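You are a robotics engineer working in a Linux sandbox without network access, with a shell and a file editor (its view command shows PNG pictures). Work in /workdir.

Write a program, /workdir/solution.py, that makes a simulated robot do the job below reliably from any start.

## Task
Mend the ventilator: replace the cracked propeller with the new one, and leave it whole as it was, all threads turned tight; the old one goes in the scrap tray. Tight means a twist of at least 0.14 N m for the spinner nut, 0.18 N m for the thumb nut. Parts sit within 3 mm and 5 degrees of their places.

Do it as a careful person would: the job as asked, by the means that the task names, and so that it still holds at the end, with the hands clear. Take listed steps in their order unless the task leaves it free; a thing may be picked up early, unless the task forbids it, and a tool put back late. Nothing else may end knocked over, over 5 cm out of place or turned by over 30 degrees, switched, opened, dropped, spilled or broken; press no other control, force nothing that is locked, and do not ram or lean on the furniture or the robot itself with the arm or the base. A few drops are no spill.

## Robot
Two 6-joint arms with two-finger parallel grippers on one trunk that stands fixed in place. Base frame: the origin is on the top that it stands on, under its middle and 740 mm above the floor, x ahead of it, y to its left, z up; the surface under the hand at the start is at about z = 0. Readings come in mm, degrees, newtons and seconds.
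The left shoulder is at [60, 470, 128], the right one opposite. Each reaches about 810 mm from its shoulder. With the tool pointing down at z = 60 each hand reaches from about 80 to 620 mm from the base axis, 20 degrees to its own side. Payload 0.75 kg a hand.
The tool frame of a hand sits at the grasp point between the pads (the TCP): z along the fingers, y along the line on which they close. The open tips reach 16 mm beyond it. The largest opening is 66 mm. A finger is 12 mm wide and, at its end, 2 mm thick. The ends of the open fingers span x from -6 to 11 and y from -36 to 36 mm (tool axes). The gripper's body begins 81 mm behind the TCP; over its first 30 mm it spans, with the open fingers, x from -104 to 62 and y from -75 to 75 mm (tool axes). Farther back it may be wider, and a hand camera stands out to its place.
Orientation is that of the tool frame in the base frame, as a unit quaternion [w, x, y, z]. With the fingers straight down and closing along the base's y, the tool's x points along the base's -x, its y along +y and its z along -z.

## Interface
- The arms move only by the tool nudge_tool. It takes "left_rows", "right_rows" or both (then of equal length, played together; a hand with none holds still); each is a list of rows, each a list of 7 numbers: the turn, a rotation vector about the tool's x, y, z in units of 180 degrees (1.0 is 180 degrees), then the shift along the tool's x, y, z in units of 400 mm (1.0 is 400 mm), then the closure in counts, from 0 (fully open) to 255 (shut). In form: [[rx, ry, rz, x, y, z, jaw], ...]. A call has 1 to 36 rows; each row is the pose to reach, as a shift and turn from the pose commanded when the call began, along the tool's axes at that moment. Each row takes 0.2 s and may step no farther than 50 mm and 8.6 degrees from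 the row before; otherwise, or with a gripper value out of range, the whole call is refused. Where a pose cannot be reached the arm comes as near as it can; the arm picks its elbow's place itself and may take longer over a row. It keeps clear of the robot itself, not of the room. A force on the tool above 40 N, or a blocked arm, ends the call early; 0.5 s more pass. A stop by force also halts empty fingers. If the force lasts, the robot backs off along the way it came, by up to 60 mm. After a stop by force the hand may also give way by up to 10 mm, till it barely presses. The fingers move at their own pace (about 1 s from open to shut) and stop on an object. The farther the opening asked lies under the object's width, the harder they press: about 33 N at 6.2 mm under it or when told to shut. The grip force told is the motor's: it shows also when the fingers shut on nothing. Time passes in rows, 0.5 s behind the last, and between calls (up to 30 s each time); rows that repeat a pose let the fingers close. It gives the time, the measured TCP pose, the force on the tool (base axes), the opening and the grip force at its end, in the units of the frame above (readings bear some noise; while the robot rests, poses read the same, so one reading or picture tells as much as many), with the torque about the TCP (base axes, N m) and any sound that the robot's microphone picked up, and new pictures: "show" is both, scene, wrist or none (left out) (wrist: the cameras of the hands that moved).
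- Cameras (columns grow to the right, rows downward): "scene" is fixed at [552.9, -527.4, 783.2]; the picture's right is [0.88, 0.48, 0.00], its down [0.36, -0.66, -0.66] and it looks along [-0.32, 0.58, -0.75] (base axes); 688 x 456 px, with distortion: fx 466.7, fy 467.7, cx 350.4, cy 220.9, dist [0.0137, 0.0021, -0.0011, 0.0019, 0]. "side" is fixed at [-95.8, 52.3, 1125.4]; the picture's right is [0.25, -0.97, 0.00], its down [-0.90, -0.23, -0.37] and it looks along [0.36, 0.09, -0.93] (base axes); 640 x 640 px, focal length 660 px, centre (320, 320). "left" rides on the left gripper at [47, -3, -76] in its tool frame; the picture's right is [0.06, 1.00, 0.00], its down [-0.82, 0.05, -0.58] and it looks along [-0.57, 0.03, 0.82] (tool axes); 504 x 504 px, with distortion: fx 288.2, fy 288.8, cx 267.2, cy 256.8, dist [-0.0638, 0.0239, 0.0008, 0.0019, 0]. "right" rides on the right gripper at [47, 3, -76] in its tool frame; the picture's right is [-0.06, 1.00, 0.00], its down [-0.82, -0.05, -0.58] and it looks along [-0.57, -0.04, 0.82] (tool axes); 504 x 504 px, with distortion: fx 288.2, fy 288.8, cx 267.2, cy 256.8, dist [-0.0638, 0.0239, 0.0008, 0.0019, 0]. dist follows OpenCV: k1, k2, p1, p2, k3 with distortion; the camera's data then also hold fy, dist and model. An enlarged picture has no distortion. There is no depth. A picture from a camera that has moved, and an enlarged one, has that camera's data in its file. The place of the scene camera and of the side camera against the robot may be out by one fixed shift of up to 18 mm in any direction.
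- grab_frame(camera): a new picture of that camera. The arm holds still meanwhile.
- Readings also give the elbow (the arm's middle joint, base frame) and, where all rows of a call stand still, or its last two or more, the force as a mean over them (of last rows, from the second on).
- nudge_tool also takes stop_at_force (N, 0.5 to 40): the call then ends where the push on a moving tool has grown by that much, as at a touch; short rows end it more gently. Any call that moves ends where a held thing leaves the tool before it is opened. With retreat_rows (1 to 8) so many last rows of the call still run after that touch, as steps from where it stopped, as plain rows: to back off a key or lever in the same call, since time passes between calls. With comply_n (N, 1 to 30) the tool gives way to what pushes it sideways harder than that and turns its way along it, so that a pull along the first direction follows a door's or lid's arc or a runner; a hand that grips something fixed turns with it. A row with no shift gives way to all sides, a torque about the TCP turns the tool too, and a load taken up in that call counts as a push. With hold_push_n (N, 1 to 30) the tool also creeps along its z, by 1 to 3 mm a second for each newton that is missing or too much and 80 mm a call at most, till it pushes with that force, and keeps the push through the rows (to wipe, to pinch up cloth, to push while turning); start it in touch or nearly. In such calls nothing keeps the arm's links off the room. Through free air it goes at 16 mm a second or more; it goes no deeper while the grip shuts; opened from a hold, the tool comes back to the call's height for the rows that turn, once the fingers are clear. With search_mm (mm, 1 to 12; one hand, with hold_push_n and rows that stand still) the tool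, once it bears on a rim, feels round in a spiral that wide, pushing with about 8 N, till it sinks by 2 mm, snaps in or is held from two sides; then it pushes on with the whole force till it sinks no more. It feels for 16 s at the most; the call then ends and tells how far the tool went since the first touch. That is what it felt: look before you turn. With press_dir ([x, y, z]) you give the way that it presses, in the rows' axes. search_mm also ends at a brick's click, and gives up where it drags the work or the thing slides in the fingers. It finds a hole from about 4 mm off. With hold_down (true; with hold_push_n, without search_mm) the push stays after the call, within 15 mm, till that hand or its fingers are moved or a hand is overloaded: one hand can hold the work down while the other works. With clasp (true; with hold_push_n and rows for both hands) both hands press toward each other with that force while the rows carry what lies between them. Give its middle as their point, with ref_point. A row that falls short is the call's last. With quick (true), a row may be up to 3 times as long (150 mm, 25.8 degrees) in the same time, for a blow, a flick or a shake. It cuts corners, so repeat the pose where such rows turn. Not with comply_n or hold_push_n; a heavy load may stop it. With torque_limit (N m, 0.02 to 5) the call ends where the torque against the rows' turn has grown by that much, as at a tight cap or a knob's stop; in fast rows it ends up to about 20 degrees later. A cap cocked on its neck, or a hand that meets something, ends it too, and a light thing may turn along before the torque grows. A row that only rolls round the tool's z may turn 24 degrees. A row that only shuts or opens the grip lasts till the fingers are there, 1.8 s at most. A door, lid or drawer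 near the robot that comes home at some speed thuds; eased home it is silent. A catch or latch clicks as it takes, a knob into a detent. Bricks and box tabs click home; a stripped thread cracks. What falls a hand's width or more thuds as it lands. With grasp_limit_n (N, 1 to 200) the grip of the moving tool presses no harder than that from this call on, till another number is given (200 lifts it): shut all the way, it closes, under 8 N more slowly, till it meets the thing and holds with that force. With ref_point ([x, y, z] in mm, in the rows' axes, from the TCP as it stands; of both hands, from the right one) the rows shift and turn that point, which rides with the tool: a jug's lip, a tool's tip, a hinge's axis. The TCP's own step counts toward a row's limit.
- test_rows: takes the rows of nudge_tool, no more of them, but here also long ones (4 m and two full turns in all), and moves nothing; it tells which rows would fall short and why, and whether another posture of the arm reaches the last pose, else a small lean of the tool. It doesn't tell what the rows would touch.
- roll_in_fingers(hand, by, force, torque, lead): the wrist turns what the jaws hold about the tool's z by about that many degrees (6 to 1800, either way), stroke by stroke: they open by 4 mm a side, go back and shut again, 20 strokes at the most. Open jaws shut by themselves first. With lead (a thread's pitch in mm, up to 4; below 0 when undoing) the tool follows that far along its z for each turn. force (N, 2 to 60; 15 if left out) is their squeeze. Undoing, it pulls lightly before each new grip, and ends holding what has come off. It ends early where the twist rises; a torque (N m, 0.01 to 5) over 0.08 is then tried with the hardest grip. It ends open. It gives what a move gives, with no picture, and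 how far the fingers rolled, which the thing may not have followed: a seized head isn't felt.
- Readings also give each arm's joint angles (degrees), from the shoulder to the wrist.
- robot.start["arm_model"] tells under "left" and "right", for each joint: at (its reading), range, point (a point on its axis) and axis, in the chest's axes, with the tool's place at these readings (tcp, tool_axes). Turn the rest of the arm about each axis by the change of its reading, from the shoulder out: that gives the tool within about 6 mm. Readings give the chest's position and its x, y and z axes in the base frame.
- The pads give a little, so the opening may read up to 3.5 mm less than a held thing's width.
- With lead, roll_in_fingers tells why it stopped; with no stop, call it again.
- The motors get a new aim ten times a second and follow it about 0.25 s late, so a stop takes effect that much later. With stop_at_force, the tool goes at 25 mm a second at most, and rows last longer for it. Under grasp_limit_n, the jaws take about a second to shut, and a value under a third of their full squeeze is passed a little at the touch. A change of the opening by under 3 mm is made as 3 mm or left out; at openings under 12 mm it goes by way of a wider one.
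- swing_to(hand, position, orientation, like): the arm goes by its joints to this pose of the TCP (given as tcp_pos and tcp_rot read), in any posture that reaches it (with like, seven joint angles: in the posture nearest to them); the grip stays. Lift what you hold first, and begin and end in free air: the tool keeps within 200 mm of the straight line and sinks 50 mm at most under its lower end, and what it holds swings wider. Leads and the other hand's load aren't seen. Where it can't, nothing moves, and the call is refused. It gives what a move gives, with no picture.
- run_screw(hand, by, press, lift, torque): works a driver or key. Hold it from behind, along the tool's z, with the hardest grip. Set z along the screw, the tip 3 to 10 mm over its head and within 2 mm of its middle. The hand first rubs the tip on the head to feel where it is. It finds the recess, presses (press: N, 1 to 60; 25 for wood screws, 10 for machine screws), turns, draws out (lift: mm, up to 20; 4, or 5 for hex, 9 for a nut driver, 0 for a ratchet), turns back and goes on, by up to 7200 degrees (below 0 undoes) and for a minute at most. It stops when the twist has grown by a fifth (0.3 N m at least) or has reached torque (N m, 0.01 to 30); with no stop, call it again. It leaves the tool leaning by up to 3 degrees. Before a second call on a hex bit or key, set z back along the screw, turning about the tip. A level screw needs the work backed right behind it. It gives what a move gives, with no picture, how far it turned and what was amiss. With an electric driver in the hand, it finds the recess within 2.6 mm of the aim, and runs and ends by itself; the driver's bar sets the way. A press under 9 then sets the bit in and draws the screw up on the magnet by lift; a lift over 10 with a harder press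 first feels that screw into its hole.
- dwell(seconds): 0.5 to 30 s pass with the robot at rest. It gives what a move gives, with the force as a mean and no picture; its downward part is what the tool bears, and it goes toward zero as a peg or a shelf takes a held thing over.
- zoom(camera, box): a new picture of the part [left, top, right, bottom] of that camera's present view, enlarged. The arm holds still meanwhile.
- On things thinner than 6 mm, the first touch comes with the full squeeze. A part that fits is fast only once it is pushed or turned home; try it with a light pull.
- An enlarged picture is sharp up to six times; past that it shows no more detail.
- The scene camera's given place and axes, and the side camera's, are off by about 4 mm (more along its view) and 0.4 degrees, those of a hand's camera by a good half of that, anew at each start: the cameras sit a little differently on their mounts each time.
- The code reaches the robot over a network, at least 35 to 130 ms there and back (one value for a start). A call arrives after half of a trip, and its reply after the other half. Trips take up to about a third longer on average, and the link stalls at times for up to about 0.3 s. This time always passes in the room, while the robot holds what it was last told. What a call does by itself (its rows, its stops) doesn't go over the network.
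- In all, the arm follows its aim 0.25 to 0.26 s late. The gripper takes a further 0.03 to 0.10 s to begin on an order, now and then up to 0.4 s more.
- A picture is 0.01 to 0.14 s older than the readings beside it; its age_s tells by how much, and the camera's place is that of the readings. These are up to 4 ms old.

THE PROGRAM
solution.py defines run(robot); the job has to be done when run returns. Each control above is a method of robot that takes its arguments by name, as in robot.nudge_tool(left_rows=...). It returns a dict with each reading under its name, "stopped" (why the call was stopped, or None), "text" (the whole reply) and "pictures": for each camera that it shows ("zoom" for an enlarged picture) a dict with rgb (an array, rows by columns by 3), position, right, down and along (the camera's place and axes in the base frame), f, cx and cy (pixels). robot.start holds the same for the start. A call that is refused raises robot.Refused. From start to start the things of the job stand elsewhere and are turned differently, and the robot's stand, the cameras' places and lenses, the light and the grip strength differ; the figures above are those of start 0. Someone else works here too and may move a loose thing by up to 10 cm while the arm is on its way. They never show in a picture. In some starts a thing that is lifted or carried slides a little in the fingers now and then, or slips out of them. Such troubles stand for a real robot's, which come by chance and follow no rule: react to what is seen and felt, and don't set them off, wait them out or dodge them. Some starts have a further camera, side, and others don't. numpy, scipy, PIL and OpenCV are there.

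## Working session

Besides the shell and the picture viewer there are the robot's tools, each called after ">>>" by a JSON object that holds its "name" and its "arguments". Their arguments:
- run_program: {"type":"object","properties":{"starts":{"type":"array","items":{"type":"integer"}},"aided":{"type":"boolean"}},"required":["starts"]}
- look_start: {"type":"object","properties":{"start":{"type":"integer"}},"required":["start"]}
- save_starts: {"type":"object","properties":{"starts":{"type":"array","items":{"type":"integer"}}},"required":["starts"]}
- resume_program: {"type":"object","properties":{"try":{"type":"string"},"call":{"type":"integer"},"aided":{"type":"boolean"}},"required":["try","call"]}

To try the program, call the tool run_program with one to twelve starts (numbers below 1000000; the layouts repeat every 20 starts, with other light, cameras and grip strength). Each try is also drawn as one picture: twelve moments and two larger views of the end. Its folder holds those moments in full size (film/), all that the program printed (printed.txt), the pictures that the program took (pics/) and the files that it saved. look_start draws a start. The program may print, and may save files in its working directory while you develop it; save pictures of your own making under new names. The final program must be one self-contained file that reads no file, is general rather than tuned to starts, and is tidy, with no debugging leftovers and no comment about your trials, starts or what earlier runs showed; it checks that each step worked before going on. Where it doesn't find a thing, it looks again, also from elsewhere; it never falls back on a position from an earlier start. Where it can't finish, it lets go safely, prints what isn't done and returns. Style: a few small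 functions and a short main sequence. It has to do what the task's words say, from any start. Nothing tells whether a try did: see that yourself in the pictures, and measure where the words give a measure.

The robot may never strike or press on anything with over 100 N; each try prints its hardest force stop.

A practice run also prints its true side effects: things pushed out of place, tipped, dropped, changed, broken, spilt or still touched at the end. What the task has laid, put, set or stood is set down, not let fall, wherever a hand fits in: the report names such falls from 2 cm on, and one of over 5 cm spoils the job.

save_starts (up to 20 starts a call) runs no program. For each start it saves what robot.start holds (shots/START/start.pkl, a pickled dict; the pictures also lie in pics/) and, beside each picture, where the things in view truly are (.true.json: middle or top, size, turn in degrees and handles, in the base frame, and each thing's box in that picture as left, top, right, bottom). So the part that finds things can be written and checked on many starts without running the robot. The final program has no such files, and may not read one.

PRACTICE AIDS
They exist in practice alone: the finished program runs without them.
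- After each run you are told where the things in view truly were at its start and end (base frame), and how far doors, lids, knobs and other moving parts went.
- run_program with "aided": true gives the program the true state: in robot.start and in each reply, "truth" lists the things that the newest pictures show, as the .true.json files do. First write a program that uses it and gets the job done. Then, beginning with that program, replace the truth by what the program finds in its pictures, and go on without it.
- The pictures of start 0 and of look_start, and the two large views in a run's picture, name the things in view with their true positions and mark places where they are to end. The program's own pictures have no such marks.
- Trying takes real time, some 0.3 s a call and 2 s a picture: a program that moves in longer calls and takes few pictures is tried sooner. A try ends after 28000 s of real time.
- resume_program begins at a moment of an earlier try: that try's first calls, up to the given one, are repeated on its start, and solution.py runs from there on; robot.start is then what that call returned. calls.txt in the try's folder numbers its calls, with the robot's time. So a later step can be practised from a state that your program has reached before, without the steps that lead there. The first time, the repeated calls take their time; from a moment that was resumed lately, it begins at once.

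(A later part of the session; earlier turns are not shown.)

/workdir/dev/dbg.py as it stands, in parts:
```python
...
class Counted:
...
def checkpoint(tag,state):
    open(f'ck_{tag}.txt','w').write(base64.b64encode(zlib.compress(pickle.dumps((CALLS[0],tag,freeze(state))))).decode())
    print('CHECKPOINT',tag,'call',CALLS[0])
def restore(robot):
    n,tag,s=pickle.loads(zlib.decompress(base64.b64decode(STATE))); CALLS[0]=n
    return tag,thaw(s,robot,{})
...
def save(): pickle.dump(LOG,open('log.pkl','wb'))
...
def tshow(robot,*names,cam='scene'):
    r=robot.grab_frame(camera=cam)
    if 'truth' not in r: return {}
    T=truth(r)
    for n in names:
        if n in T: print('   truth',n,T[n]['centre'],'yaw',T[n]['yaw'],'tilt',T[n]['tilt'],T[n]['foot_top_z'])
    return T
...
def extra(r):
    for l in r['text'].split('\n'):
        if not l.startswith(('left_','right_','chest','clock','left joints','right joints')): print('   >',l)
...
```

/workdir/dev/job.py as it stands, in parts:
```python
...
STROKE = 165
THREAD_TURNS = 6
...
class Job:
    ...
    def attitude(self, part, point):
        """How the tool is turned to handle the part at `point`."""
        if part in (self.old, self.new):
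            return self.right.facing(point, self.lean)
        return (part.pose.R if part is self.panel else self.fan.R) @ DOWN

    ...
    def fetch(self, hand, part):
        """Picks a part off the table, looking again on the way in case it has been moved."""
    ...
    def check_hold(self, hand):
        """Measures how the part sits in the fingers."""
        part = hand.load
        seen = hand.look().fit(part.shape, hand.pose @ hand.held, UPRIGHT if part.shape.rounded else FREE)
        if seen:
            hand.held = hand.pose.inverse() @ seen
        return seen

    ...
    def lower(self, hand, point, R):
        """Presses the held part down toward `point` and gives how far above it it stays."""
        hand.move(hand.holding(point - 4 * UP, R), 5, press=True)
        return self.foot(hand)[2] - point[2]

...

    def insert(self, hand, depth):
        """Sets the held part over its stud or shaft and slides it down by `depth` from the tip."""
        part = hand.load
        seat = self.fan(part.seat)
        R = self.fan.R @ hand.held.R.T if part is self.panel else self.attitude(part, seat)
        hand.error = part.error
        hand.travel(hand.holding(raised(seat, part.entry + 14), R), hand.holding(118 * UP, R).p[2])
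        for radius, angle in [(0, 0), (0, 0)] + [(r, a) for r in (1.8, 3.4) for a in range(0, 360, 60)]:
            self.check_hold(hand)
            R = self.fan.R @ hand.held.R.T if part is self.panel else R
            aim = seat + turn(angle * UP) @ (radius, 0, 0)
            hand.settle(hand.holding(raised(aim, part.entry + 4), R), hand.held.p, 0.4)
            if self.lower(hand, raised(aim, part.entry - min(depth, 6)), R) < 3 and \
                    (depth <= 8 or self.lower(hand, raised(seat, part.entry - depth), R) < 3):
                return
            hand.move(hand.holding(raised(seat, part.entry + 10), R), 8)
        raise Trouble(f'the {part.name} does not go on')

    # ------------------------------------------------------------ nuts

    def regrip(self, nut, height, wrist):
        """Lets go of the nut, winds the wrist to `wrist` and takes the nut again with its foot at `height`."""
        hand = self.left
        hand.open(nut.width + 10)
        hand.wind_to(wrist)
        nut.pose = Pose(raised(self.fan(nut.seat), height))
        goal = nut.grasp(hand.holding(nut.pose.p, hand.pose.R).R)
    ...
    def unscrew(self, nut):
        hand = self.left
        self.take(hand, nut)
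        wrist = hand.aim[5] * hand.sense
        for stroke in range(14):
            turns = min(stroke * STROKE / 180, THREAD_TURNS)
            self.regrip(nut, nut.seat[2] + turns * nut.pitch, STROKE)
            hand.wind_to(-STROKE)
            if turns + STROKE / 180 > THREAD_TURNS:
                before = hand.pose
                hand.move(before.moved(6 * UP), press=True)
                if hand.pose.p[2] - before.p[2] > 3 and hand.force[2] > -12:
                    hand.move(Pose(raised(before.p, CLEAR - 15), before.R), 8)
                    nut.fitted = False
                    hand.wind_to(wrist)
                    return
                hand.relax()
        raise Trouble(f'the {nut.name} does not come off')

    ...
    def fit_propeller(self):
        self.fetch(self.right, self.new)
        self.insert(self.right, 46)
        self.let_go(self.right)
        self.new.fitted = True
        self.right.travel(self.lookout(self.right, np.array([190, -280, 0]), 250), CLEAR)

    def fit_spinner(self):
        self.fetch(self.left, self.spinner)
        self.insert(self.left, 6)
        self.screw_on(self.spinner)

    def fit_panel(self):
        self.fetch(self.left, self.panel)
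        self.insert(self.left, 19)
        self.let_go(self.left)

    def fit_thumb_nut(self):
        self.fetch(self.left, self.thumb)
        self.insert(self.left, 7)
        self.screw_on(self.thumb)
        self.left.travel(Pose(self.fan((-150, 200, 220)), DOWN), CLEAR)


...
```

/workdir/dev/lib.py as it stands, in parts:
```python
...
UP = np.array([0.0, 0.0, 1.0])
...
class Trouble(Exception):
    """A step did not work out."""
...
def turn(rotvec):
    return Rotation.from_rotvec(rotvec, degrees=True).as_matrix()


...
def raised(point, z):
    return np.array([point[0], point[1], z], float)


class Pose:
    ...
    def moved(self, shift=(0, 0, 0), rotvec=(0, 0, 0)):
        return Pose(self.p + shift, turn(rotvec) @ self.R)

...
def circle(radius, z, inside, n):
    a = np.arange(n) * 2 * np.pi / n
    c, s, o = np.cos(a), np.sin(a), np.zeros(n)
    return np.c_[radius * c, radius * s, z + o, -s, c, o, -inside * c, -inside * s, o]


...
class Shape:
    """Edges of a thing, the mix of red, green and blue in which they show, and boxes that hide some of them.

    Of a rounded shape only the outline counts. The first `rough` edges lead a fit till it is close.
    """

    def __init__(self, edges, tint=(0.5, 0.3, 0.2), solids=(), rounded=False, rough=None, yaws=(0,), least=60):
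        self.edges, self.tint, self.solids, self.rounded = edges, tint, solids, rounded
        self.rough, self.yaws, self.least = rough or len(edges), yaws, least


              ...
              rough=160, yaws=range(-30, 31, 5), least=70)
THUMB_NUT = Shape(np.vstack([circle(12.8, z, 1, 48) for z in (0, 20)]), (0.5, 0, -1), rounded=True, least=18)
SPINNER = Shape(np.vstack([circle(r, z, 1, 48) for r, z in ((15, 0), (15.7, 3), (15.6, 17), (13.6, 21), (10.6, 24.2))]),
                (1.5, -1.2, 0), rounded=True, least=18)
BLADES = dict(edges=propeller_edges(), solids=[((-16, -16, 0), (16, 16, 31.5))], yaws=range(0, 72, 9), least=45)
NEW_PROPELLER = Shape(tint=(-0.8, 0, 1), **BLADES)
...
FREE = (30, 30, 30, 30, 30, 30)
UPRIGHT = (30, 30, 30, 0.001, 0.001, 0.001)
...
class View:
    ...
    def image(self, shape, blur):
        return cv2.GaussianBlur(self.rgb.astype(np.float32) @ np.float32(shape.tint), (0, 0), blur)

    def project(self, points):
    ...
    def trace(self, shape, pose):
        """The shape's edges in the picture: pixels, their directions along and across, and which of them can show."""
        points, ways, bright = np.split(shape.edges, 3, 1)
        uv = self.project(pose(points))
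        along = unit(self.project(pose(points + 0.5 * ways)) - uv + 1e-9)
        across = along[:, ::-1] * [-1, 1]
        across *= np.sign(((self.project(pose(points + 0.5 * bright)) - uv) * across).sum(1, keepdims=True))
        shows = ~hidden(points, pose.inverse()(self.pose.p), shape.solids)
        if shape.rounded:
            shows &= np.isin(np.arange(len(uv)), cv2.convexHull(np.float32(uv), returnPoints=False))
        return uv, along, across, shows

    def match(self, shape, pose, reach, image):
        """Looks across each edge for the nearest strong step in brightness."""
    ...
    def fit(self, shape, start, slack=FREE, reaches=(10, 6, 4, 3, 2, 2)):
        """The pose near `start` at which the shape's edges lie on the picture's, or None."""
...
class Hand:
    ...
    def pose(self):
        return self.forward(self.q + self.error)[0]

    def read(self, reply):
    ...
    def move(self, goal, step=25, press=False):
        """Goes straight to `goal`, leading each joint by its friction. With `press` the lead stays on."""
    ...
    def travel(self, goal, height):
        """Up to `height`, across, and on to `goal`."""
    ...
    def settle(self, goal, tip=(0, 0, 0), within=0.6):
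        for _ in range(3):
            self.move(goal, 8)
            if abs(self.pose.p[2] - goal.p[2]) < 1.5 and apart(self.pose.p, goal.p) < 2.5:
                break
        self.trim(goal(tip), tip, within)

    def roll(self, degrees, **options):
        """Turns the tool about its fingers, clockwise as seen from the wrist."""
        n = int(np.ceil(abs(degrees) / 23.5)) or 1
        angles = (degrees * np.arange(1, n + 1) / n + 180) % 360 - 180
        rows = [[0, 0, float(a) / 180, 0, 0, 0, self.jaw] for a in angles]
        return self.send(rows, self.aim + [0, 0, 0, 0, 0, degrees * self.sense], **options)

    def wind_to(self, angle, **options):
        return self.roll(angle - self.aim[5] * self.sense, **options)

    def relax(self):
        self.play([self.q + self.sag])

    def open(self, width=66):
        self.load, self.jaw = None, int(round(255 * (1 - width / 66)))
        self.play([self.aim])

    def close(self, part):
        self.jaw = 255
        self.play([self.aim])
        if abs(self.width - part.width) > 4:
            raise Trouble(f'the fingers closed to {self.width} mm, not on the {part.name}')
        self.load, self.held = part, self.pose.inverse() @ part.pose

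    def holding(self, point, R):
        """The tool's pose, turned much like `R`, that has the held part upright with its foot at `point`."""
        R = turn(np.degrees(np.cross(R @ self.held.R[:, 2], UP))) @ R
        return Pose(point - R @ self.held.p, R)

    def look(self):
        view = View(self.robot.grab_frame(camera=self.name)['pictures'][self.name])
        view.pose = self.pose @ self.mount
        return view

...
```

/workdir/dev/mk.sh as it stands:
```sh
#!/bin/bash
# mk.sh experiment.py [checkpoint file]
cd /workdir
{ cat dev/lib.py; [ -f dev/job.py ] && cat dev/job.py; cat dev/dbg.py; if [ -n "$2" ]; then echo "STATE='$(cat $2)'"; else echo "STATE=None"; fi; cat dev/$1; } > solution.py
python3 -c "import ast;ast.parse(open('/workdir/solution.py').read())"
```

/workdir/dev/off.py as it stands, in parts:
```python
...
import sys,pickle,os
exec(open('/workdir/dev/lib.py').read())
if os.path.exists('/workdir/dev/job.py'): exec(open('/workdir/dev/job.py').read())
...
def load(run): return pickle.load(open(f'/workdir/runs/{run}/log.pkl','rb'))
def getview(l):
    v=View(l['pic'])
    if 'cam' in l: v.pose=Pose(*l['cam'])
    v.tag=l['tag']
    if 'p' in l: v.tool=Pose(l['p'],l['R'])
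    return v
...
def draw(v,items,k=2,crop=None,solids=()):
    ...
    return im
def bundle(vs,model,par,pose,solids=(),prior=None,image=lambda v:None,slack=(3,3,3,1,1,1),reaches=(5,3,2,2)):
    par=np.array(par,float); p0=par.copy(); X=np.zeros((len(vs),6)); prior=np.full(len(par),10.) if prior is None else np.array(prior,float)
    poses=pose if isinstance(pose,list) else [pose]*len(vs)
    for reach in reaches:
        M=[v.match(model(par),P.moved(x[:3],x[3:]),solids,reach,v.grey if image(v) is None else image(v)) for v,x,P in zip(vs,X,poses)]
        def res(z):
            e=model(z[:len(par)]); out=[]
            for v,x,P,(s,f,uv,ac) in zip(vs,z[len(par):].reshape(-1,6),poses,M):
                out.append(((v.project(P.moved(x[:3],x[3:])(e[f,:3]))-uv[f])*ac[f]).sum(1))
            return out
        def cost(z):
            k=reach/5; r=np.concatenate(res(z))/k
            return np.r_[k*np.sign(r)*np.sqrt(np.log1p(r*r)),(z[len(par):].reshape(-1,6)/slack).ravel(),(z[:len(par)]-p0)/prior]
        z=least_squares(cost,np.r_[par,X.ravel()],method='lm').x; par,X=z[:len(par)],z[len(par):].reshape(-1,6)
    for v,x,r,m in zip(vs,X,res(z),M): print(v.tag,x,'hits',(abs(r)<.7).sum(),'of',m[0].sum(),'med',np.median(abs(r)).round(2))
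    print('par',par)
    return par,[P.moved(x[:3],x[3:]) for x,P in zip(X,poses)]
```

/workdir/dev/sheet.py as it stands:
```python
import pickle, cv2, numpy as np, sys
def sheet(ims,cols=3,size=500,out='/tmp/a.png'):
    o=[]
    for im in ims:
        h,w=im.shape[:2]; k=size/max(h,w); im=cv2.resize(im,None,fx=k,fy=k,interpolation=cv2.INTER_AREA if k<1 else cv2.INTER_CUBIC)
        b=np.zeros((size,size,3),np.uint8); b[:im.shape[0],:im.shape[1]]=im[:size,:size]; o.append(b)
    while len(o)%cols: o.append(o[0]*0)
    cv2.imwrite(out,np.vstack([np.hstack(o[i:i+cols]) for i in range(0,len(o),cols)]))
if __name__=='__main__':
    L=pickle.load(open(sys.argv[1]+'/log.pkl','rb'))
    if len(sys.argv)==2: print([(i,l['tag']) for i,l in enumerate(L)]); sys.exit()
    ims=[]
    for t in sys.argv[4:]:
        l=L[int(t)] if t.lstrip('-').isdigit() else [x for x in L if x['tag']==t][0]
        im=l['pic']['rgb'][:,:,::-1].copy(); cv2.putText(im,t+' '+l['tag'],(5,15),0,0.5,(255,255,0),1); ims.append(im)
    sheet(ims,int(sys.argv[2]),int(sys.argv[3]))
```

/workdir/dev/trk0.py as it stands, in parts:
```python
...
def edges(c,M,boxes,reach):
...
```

View /tmp/a.png

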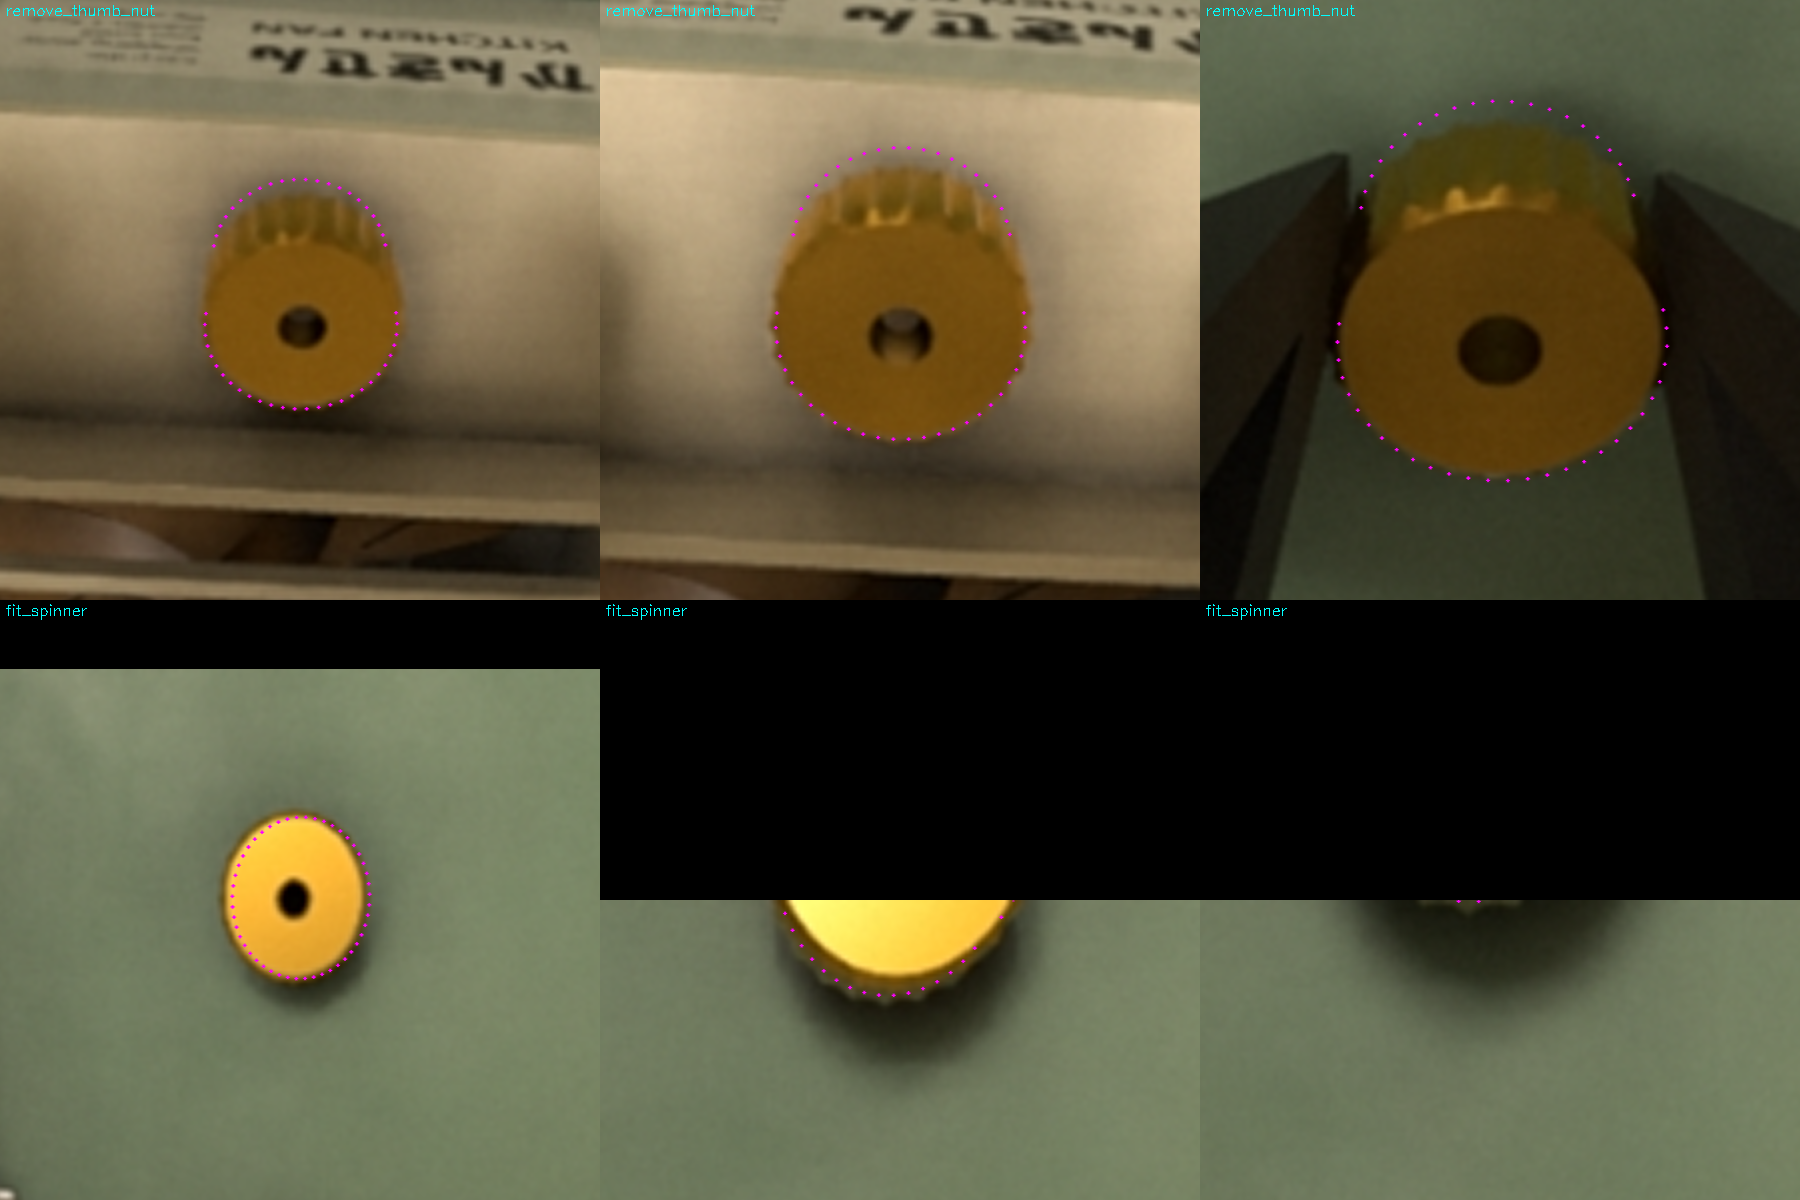

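```bash
cd /workdir && python3 - <<'E'
s=open('dev/lib.py').read()
s=s.replace("""    Of a rounded shape only the outline counts. The first `rough` edges lead a fit till it is close.
""","""    The first `rounded` edges count only where they form the outline. The first `rough` ones lead a fit till it is close.
""")
s=s.replace("solids=(), rounded=False, rough=None","solids=(), rounded=0, rough=None")
s=s.replace("""            shows &= np.isin(np.arange(len(uv)), cv2.convexHull(np.float32(uv), returnPoints=False))
""","""            shows[:shape.rounded] &= np.isin(np.arange(shape.rounded), cv2.convexHull(np.float32(uv), returnPoints=False))
""")
open('dev/lib.py','w').write(s)
s=open('dev/off.py').read()
s=s[:s.index('def bundle')]+'''
def bundle(vs,model,par,poses,prior,slack,reaches=(6,4,3,2,2,2)):
    par=np.array(par,float); p0=par.copy(); X=np.zeros((len(vs),6)); prior=np.array(prior,float); slack=np.array(slack,float)
    for reach in reaches:
        sh=model(par)
        M=[v.match(sh,P.moved(x[:3],x[3:]),reach,v.image(sh,0.7)) for v,x,P in zip(vs,X,poses)]
        def res(z):
            e=model(z[:len(par)]).edges; out=[]
            for v,x,P,(s,f,uv,ac) in zip(vs,z[len(par):].reshape(-1,6),poses,M):
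                out.append(((v.project(P.moved(x[:3],x[3:])(e[f,:3]))-uv[f])*ac[f]).sum(1))
            return out
        def cost(z):
            k=max(reach/5,0.7); r=np.concatenate(res(z))/k
            return np.r_[k*np.sign(r)*np.sqrt(np.log1p(r*r)),(z[len(par):].reshape(-1,6)/slack).ravel(),(z[:len(par)]-p0)/prior]
        z=least_squares(cost,np.r_[par,X.ravel()],method='lm').x; par,X=z[:len(par)],z[len(par):].reshape(-1,6)
    for v,x,r,m in zip(vs,X,res(z),M): print(v.tag,x,'hits',(abs(r)<1).sum(),'of',m[0].sum(),'med',np.median(abs(r)).round(2))
    print('par',par)
    return par,[P.moved(x[:3],x[3:]) for x,P in zip(X,poses)]
'''
open('dev/off.py','w').write(s)
E
cat > /tmp/v.py <<'E'
exec(open('/workdir/dev/off.py').read())
L=load('017_start0'); L2=load('018_start0')
F=Pose((320.64,105.1,0),turn((0,0,.86)))
vs=[getview(L[i]) for i in (3,5,6,7)]+[getview(L2[14])]
poses=[F@Pose((-107,0,90))]*3+[vs[3].tool@Pose(*L[7]['held'][1:]),Pose((249.2,284.5,0))]
def model(p): return Shape(np.vstack([circle(p[0],20,1,48),circle(13.1,p[1],1,48),circle(13.1,p[2],1,48),circle(p[3],20,-1,16)]),(0.5,0,-1),rounded=144)
par,P=bundle(vs,model,[12.6,17,5.5,3.2],poses,[1,2,3,1],[3,3,0.3,.001,.001,.001])
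ims=[]
for v,p in zip(vs,P):
    sh=model(par); s=v.trace(sh,p)[3]; ims.append(draw(v,[(sh.edges[s],p)],k=4,crop=(p((0,0,12)),60)))
vs=[getview(L2[i]) for i in (2,3,14,15,16,17,18)]
poses=[F@Pose((0,0,70))]*2+[Pose((329.4,282.9,0))]*3+[v.tool@Pose(*L2[17]['held'][1:]) for v in vs[5:]]
def model(p): return Shape(np.vstack([circle(r,z,1,48) for r,z in ((p[0],0),(p[1],3),(p[2],17),(p[3],21),(p[4],25))]),(1.5,-1.2,0),rounded=240)
par,P=bundle(vs[2:],model,[15,15.7,15.8,15,11.5],poses[2:],[1,1,1,2,3],[3,3,0.3,.001,.001,.001])
for v,p in zip(vs,poses[:2]+P):
    sh=model(par); s=v.trace(sh,p)[3]; ims.append(draw(v,[(sh.edges[s],p)],k=4,crop=(p((0,0,12)),75)))
sheet(ims,4,480)
E
python3 /tmp/v.py
```

```text
survey [ 0.09  0.36  0.05  0.   -0.   -0.  ] hits 60 of 66 med 0.22
remove_thumb_nut [-0.52  0.16 -0.02  0.    0.    0.  ] hits 66 of 66 med 0.21
remove_thumb_nut [-0.04  0.06  0.1   0.    0.    0.  ] hits 62 of 66 med 0.23
remove_thumb_nut [-0.57 -0.15  0.09  0.   -0.    0.  ] hits 26 of 26 med 0.11
fit_spinner [-0.55 -0.89  0.05  0.   -0.   -0.  ] hits 42 of 64 med 0.7
par [12.54 19.15  7.01  2.76]
fit_spinner [-0.61 -1.01 -0.02 -0.   -0.   -0.  ] hits 54 of 54 med 0.19
fit_spinner [ 0.03  0.13 -0.   -0.    0.   -0.  ] hits 50 of 54 med 0.18
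fit_spinner [ 0.33  0.08 -0.01  0.   -0.   -0.  ] hits 47 of 54 med 0.3
fit_spinner [ 0.66 -0.23  0.   -0.    0.   -0.  ] hits 39 of 49 med 0.22
fit_spinner [ 0.65 -0.25  0.09  0.    0.    0.  ] hits 38 of 45 med 0.2
par [15.26 15.9  15.81 15.01 12.16]
```

View /tmp/a.png

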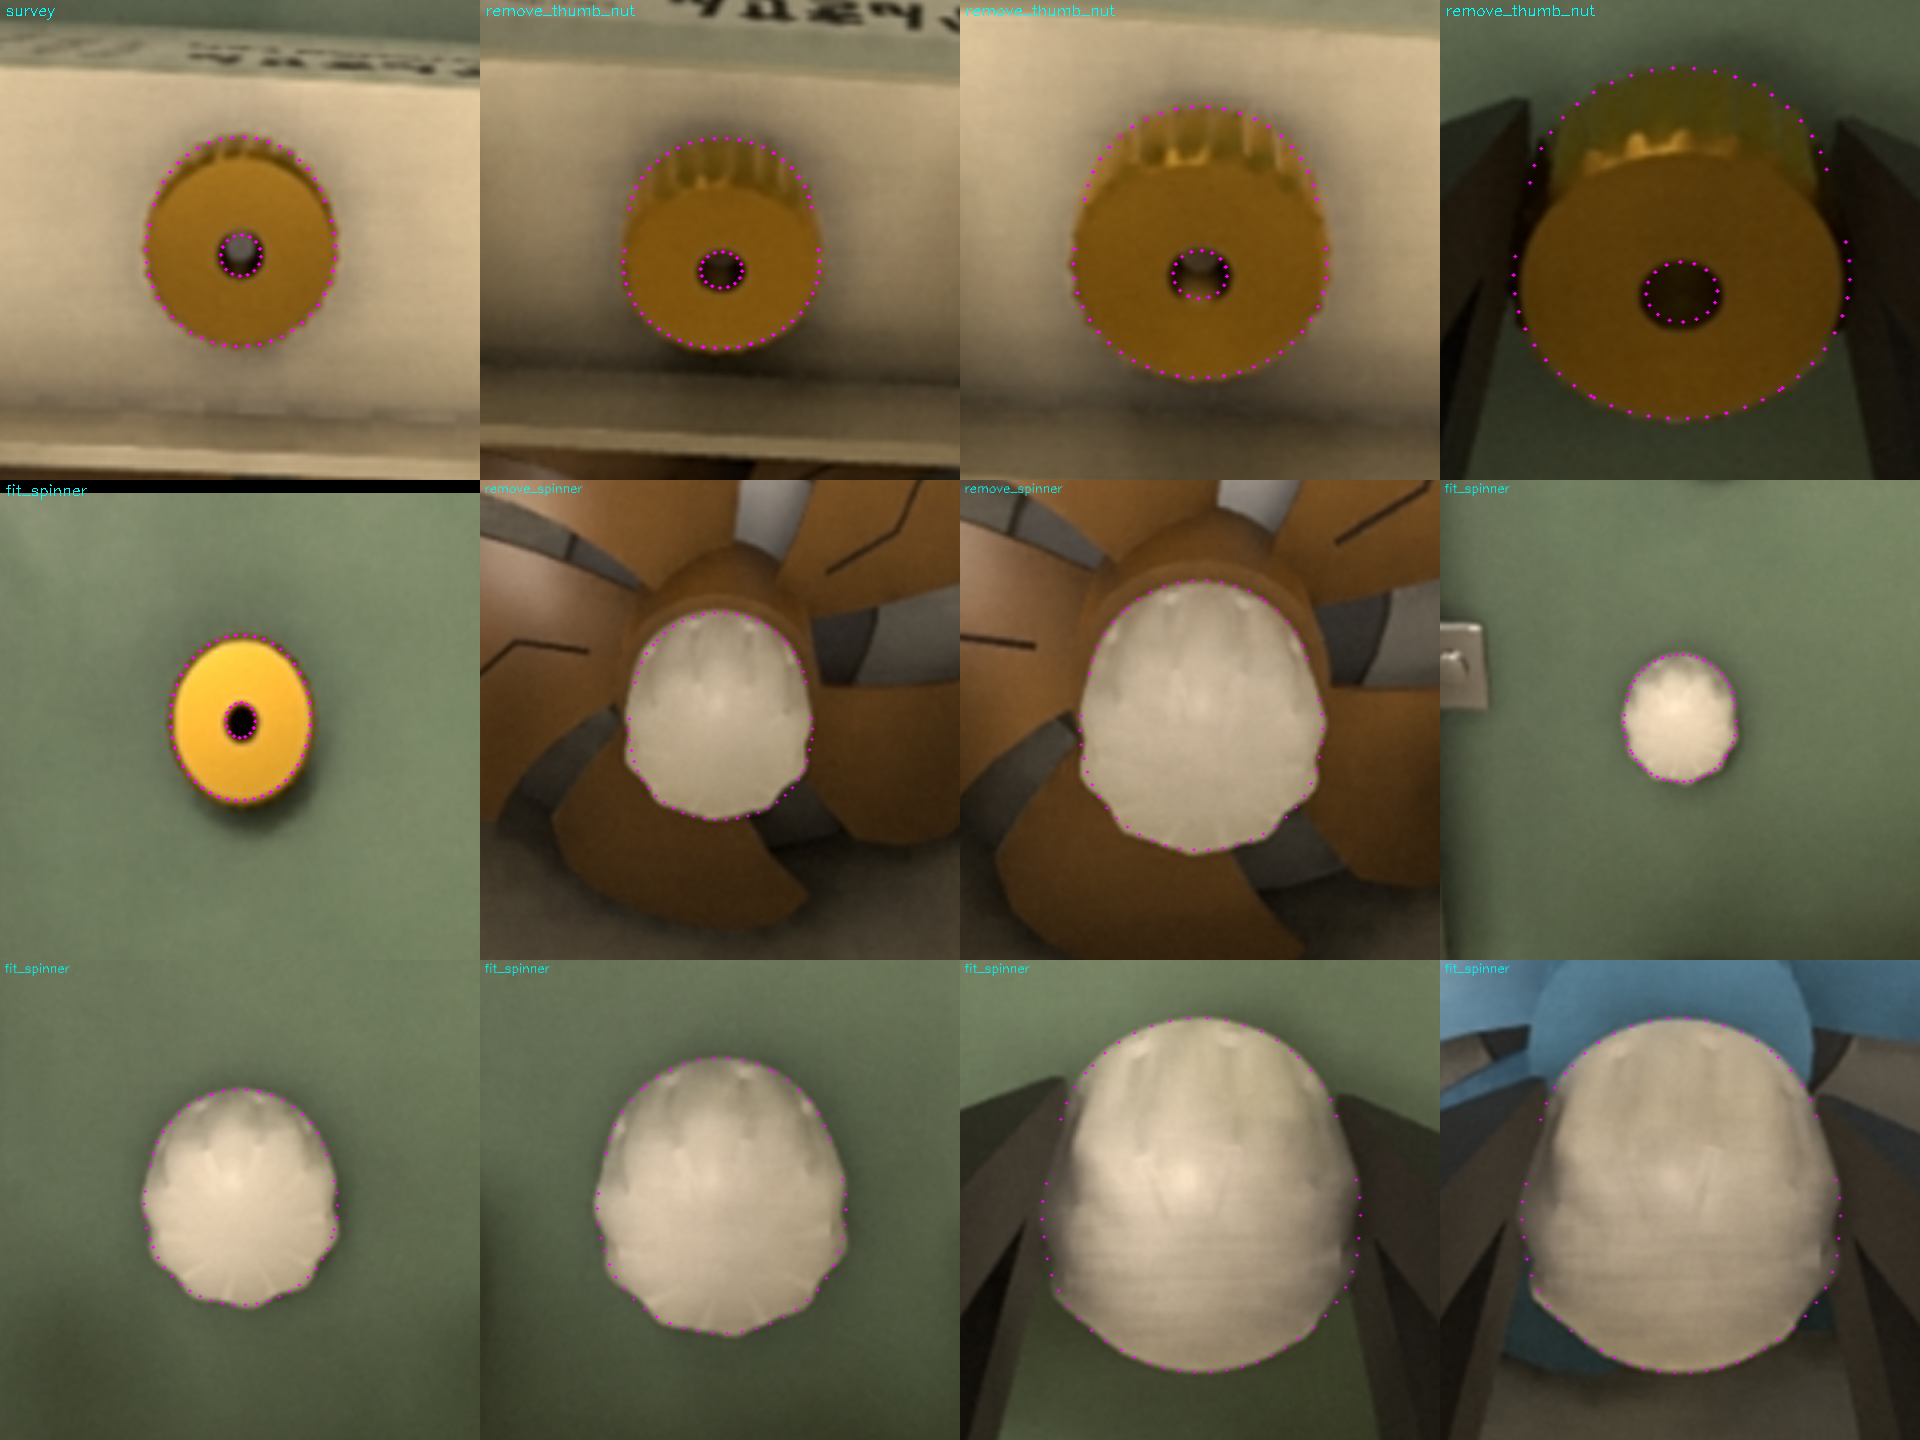

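```bash
cd /workdir && cat > /tmp/v.py <<'E'
exec(open('/workdir/dev/off.py').read())
L=load('018_start0')
ims=[]
for i in (5,6,7,8,12,13):
    l=L[i]; v=getview(l); n,st,r=l['fits'][-1]; P=Pose(*(r or st)); S=globals()[n]
    uv,al,ac,sh=v.trace(S,P)
    ims.append(draw(v,[(S.edges[sh],P)],k=2))
sheet(ims,3,640)
E
python3 /tmp/v.py
```

```text
(no output)
```

View /tmp/a.png

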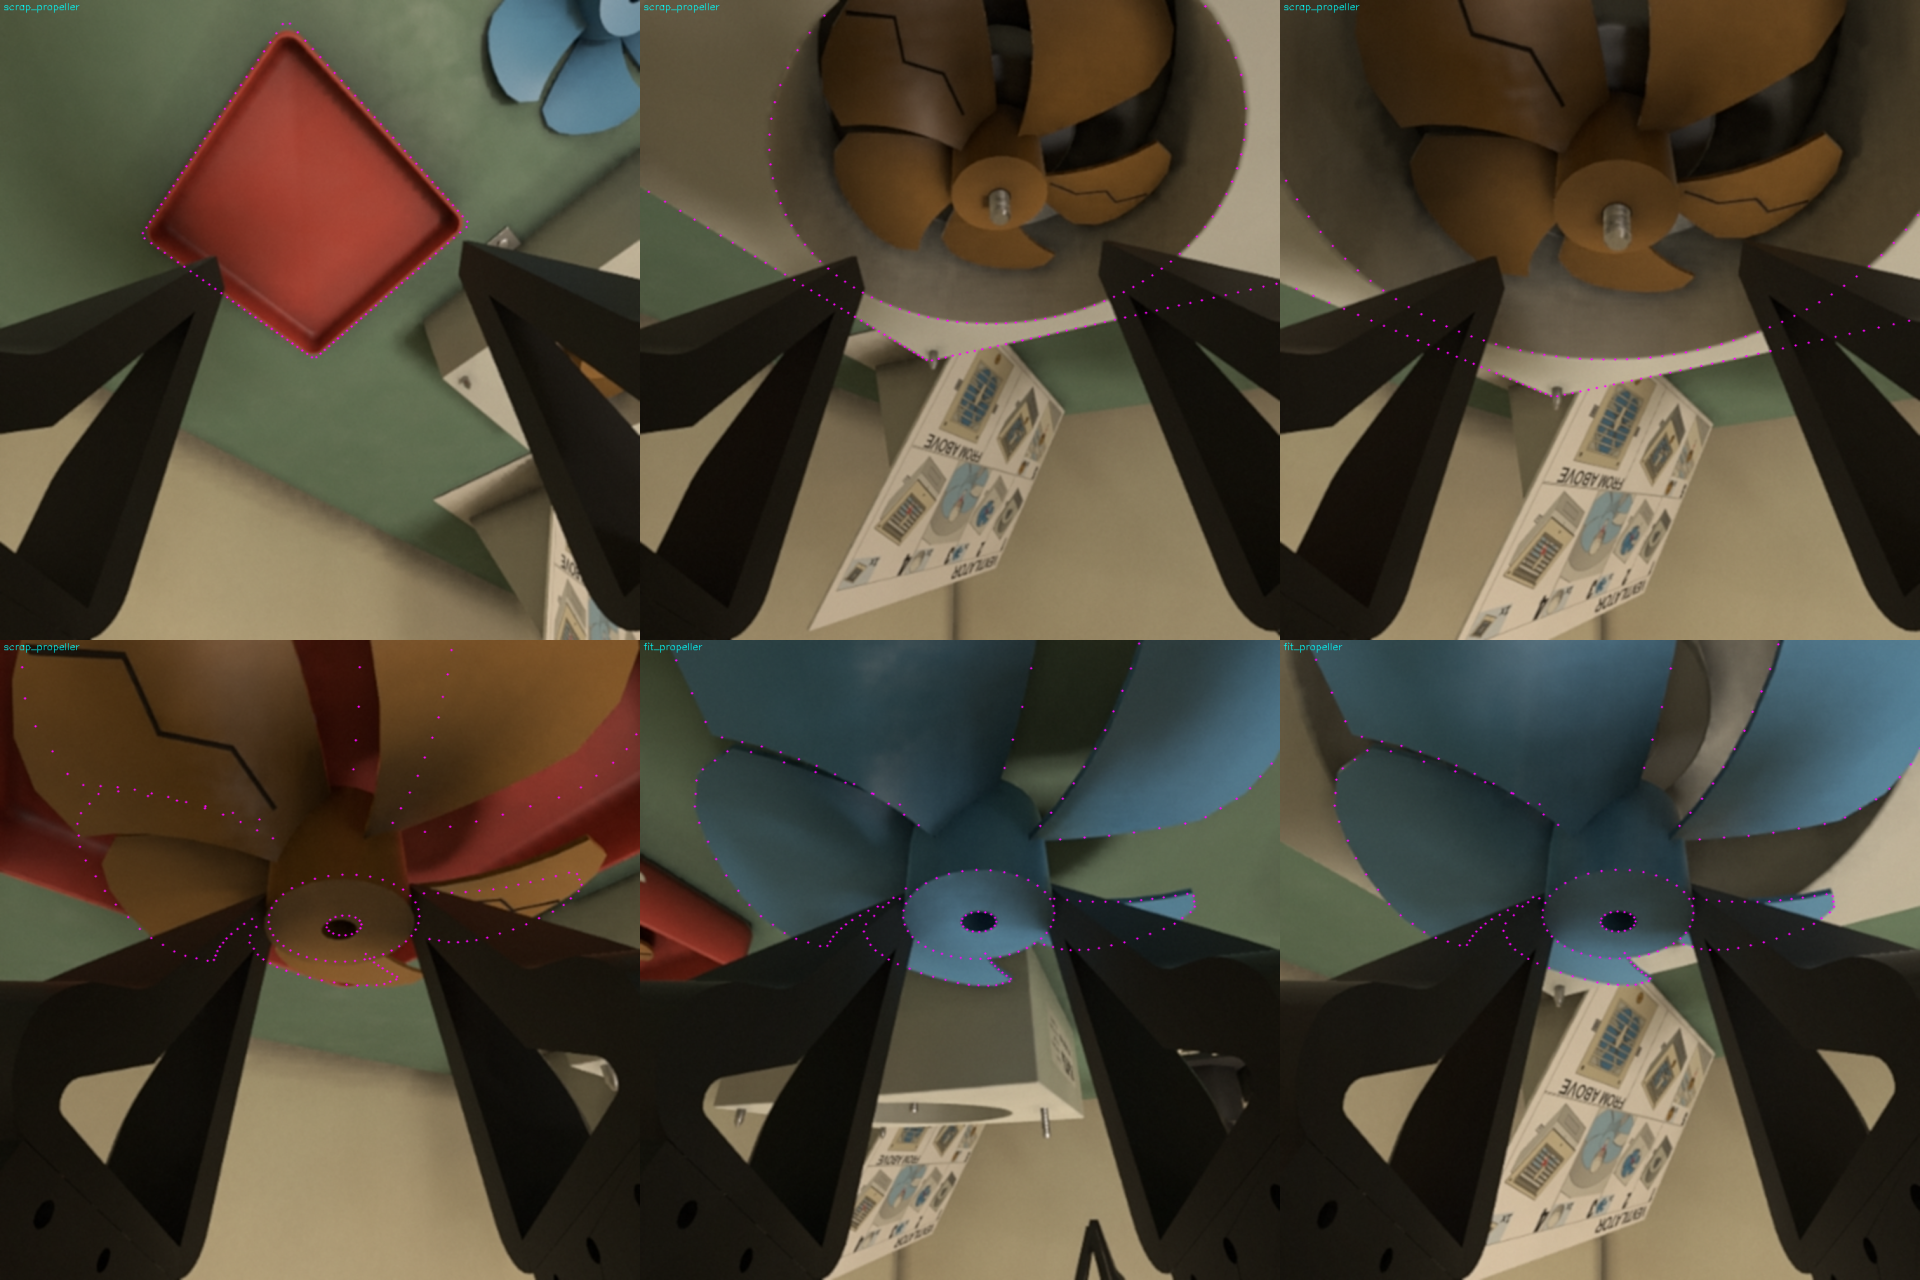

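```bash
cd /workdir && python3 - <<'E'
s=open('dev/lib.py').read()
a=s.index('THUMB_NUT = Shape'); b=s.index('BLADES = dict')
s=s[:a]+'''THUMB_NUT = Shape(np.vstack([circle(r, z, 1, 48) for r, z in ((13.1, 7), (13.1, 19.1), (12.55, 20))] + [circle(2.85, 20, -1, 16)]),
                  (0.5, 0, -1), rounded=144, least=22)
SPINNER = Shape(np.vstack([circle(r, z, 1, 48) for r, z in ((15.25, 0), (15.9, 3), (15.8, 17), (15, 21), (12.15, 25))]),
                (1.5, -1.2, 0), rounded=240, least=20)
'''+s[b:]
open('dev/lib.py','w').write(s)
s=open('dev/job.py').read()
s=s.replace("""        seen = hand.look().fit(part.shape, hand.pose @ hand.held, UPRIGHT if part.shape.rounded else FREE)
""","""        view = hand.look()
        if part.shape.rounded:
            view.clear[:] = 1
        seen = view.fit(part.shape, hand.pose @ hand.held, UPRIGHT if part.shape.rounded else FREE)
""")
a=s.index('    def insert('); b=s.index('    # ------------------------------------------------------------ nuts')
s=s[:a]+'''    def insert(self, hand):
        """Sets the held part over its stud or shaft and slides it down till it rests."""
        part = hand.load
        seat = self.fan(part.seat)
        rest = seat[2] + THREAD_TURNS * part.pitch
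        R = self.fan.R @ hand.held.R.T if part is self.panel else self.attitude(part, seat)
        hand.error = part.error
        hand.travel(hand.holding(raised(seat, part.entry + 14), R), hand.holding(118 * UP, R).p[2])
        for radius, angle in [(0, 0), (0, 0)] + [(r, a) for r in (1.8, 3.4) for a in range(0, 360, 60)]:
            self.check_hold(hand)
            R = self.fan.R @ hand.held.R.T if part is self.panel else R
            aim = seat + turn(angle * UP) @ (radius, 0, 0)
            hand.settle(hand.holding(raised(aim, part.entry + 4), R), hand.held.p, 0.4)
            if self.lower(hand, raised(aim, part.entry - 6.5), R) < (1.2 if part.pitch else 2.5) and \\
                    (part.pitch or self.lower(hand, seat, R) < 3):
                return
            hand.move(hand.holding(raised(seat, part.entry + 10), R), 8)
        raise Trouble(f'the {part.name} does not go on')

'''+s[b:]
s=s.replace("self.insert(self.right, 46)","self.insert(self.right)").replace("self.insert(self.left, 6)","self.insert(self.left)").replace("self.insert(self.left, 19)","self.insert(self.left)").replace("self.insert(self.left, 7)","self.insert(self.left)")
s=s.replace("hand.move(before.moved(6 * UP), press=True)","hand.move(before.moved(10 * UP), press=True)").replace("if hand.pose.p[2] - before.p[2] > 3 and hand.force[2] > -12:","if hand.pose.p[2] - before.p[2] > 4.5:")
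open('dev/job.py','w').write(s)
E
cat > dev/e14.py <<'E'
def run(robot):
    robot=Counted(robot)
    try:
        first,job=restore(robot); h=job.left; nut=job.spinner
        job.fetch(h,nut); job.insert(h); checkpoint('inserted',job); tshow(robot,nut.name)
        h.relax(); h.move(h.pose.moved(-1*UP),press=True)
        turns=0
        for k in range(10):
            b=h.q[5]; st=h.wind_to(STROKE,torque_limit=0.1); turns+=abs(h.q[5]-b)/360; print('turns',turns); tshow(robot,nut.name)
            if st:
                extra(h.reply); checkpoint('stopped',job); break
            job.regrip(nut,nut.seat[2]+max(6-turns,0)*nut.pitch,-STROKE)
        for k in range(30):
            if h.aim[5]*h.sense>STROKE: job.regrip(nut,nut.seat[2],0)
            h.roll(4)
        tshow(robot,nut.name)
        for k in range(25): h.roll(-4)
        tshow(robot,nut.name)
    finally: save()
E
dev/mk.sh e14.py runs/018_start0/ck_fit_spinner.txt; grep -c . runs/018_start0/calls.txt; sed -n 225,229p runs/018_start0/calls.txt | cut -c1-150
```

```text
325
225 389.6 s nudge_tool
226 391.4 s nudge_tool
227 396.4 s nudge_tool
228 397.5 s nudge_tool
229 399.7 s nudge_tool
```

>>> {"name": "resume_program", "arguments": {"try": "018_start0", "call": 227, "aided": true}}

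```text
start 0: the program ran to its end; ended at 558 s after 126 calls; force stops 0; side effects: kf spinner is still touched; picture: runs/019_start0/film.png
truly, at the start (base frame, mm): propeller middle [184.0, -102.0, 16.0], turned 41.0 degrees; louvre panel middle [307.0, 100.0, 105.0], turned -90.0 degrees; spinner nut middle [320.0, 100.0, 83.0], turned -90.0 degrees; thumb nut middle [213.0, 100.0, 100.0], turned -90.0 degrees; cracked propeller middle [321.0, 100.0, 54.0], turned -90.0 degrees; scrap tray top [420.0, -150.0, 4.0], turned -90.0 degrees; scrap tray middle [420.0, -150.0, 15.0], turned -90.0 degrees
truly, at the end (base frame, mm): propeller middle [320.0, 102.0, 54.0], turned 7.0 degrees; louvre panel middle [43.0, 196.0, 20.0], turned -90.0 degrees; spinner nut middle [320.0, 100.0, 83.0], turned -78.0 degrees; thumb nut middle [251.0, 281.0, 10.0], turned -57.0 degrees; cracked propeller middle [423.0, -147.0, 20.0], turned -110.0 degrees; scrap tray top [420.0, -150.0, 4.0], turned -90.0 degrees; scrap tray middle [420.0, -150.0, 15.0], turned -90.0 degrees; fan leaflet middle [528.0, 476.0, 133.0], turned -94.0 degrees
4.92] F [1.3 8.4 1.7] w 25.9 
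  l roll -4 t=539.6 q6 -80.1 a-q 1.09 Mz -0.37 p [328.71 112.4   95.03] F [2.1 9.8 3.7] w 25.7 
  l roll -4 t=540.4 q6 -76.1 a-q 1.09 Mz -0.39 p [328.2  112.93  95.03] F [ 1.7 10.7  2.6] w 25.7 
  l roll -4 t=541.2 q6 -71.7 a-q 0.69 Mz -0.35 p [327.53 113.53  94.85] F [-0.5 11.6  9.1] w 25.7 
  l roll -4 t=542.0 q6 -67.9 a-q 0.89 Mz -0.38 p [327.04 114.13  94.93] F [0.2 9.5 9.2] w 25.7 
  l roll -4 t=542.8 q6 -63.8 a-q 0.79 Mz -0.3 p [326.24 114.52  94.97] F [-0.5 10.9  7.9] w 25.7 
  l roll -4 t=543.7 q6 -59.0 a-q -0.01 Mz -0.17 p [325.65 114.84  94.98] F [-2.3 14.1  4.3] w 25.7 
  l roll -4 t=544.4 q6 -55.1 a-q 0.09 Mz -0.18 p [325.05 115.03  95.  ] F [-0.7 10.3 11.8] w 25.7 
  l roll -4 t=545.2 q6 -51.1 a-q 0.09 Mz -0.27 p [324.29 115.22  94.97] F [-4.  15.4 11.5] w 25.7 
  l roll -4 t=546.0 q6 -47.2 a-q 0.19 Mz -0.24 p [323.48 115.63  94.97] F [-5.8 17.5  7.9] w 25.6 
  l roll -4 t=546.8 q6 -43.1 a-q 0.09 Mz -0.2 p [322.7  115.62  95.25] F [-6.6 17.   8.2] w 25.6 
  l roll -4 t=547.6 q6 -39.4 a-q 0.39 Mz -0.24 p [322.27 115.83  95.36] F [-7.4 17.2 11.2] w 25.6 
  l roll -4 t=548.4 q6 -35.5 a-q 0.49 Mz -0.24 p [321.4  116.02  95.24] F [-10.2  20.4  11.8] w 25.5 
  l roll -4 t=549.1 q6 -31.1 a-q 0.09 Mz -0.22 p [320.43 115.91  95.15] F [-9.8 19.3  9.1] w 25.5 
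  l roll -4 t=549.9 q6 -27.2 a-q 0.19 Mz -0.16 p [319.81 115.66  95.24] F [-7.6 17.9 11. ] w 25.5 
  l roll -4 t=550.7 q6 -23.3 a-q 0.29 Mz -0.15 p [318.99 115.64  95.12] F [-11.5  20.3  10. ] w 25.5 
  l roll -4 t=551.4 q6 -19.3 a-q 0.29 Mz -0.13 p [318.39 115.33  95.19] F [-13.7  22.5   7.5] w 25.5 
  l roll -4 t=552.3 q6 -14.8 a-q -0.21 Mz -0.08 p [317.71 115.14  95.3 ] F [-10.6  19.1   8.1] w 25.5 
  l roll -4 t=553.1 q6 -10.8 a-q -0.21 Mz -0.08 p [316.81 114.75  95.12] F [-9.8 16.7 12.6] w 25.4 
  l roll -4 t=553.9 q6 -6.6 a-q -0.41 Mz -0.09 p [315.95 114.52  95.09] F [-10.1  15.8  13.5] w 25.5 
  l roll -4 t=554.7 q6 -2.6 a-q -0.41 Mz -0.09 p [315.45 114.11  95.28] F [-10.6  16.3  10.7] w 25.5 
  l roll -4 t=555.5 q6 1.3 a-q -0.31 Mz -0.06 p [314.76 113.59  95.46] F [-14.7  22.1   4.7] w 25.5 
  l roll -4 t=556.2 q6 5.4 a-q -0.41 Mz -0.04 p [313.88 113.11  95.15] F [-12.6  15.7   4.9] w 25.4 
  l roll -4 t=557.0 q6 9.1 a-q -0.11 Mz -0.02 p [313.35 112.69  95.23] F [-12.3  15.6   8.3] w 25.4 
  l roll -4 t=557.8 q6 13.4 a-q -0.41 Mz -0.03 p [312.97 112.09  95.4 ] F [-11.8  15.6   6.2] w 25.4 
   truth spinner nut [320.0, 100.0, 83.0] yaw -78.0 tilt 0 [71.0, 96.0]
```

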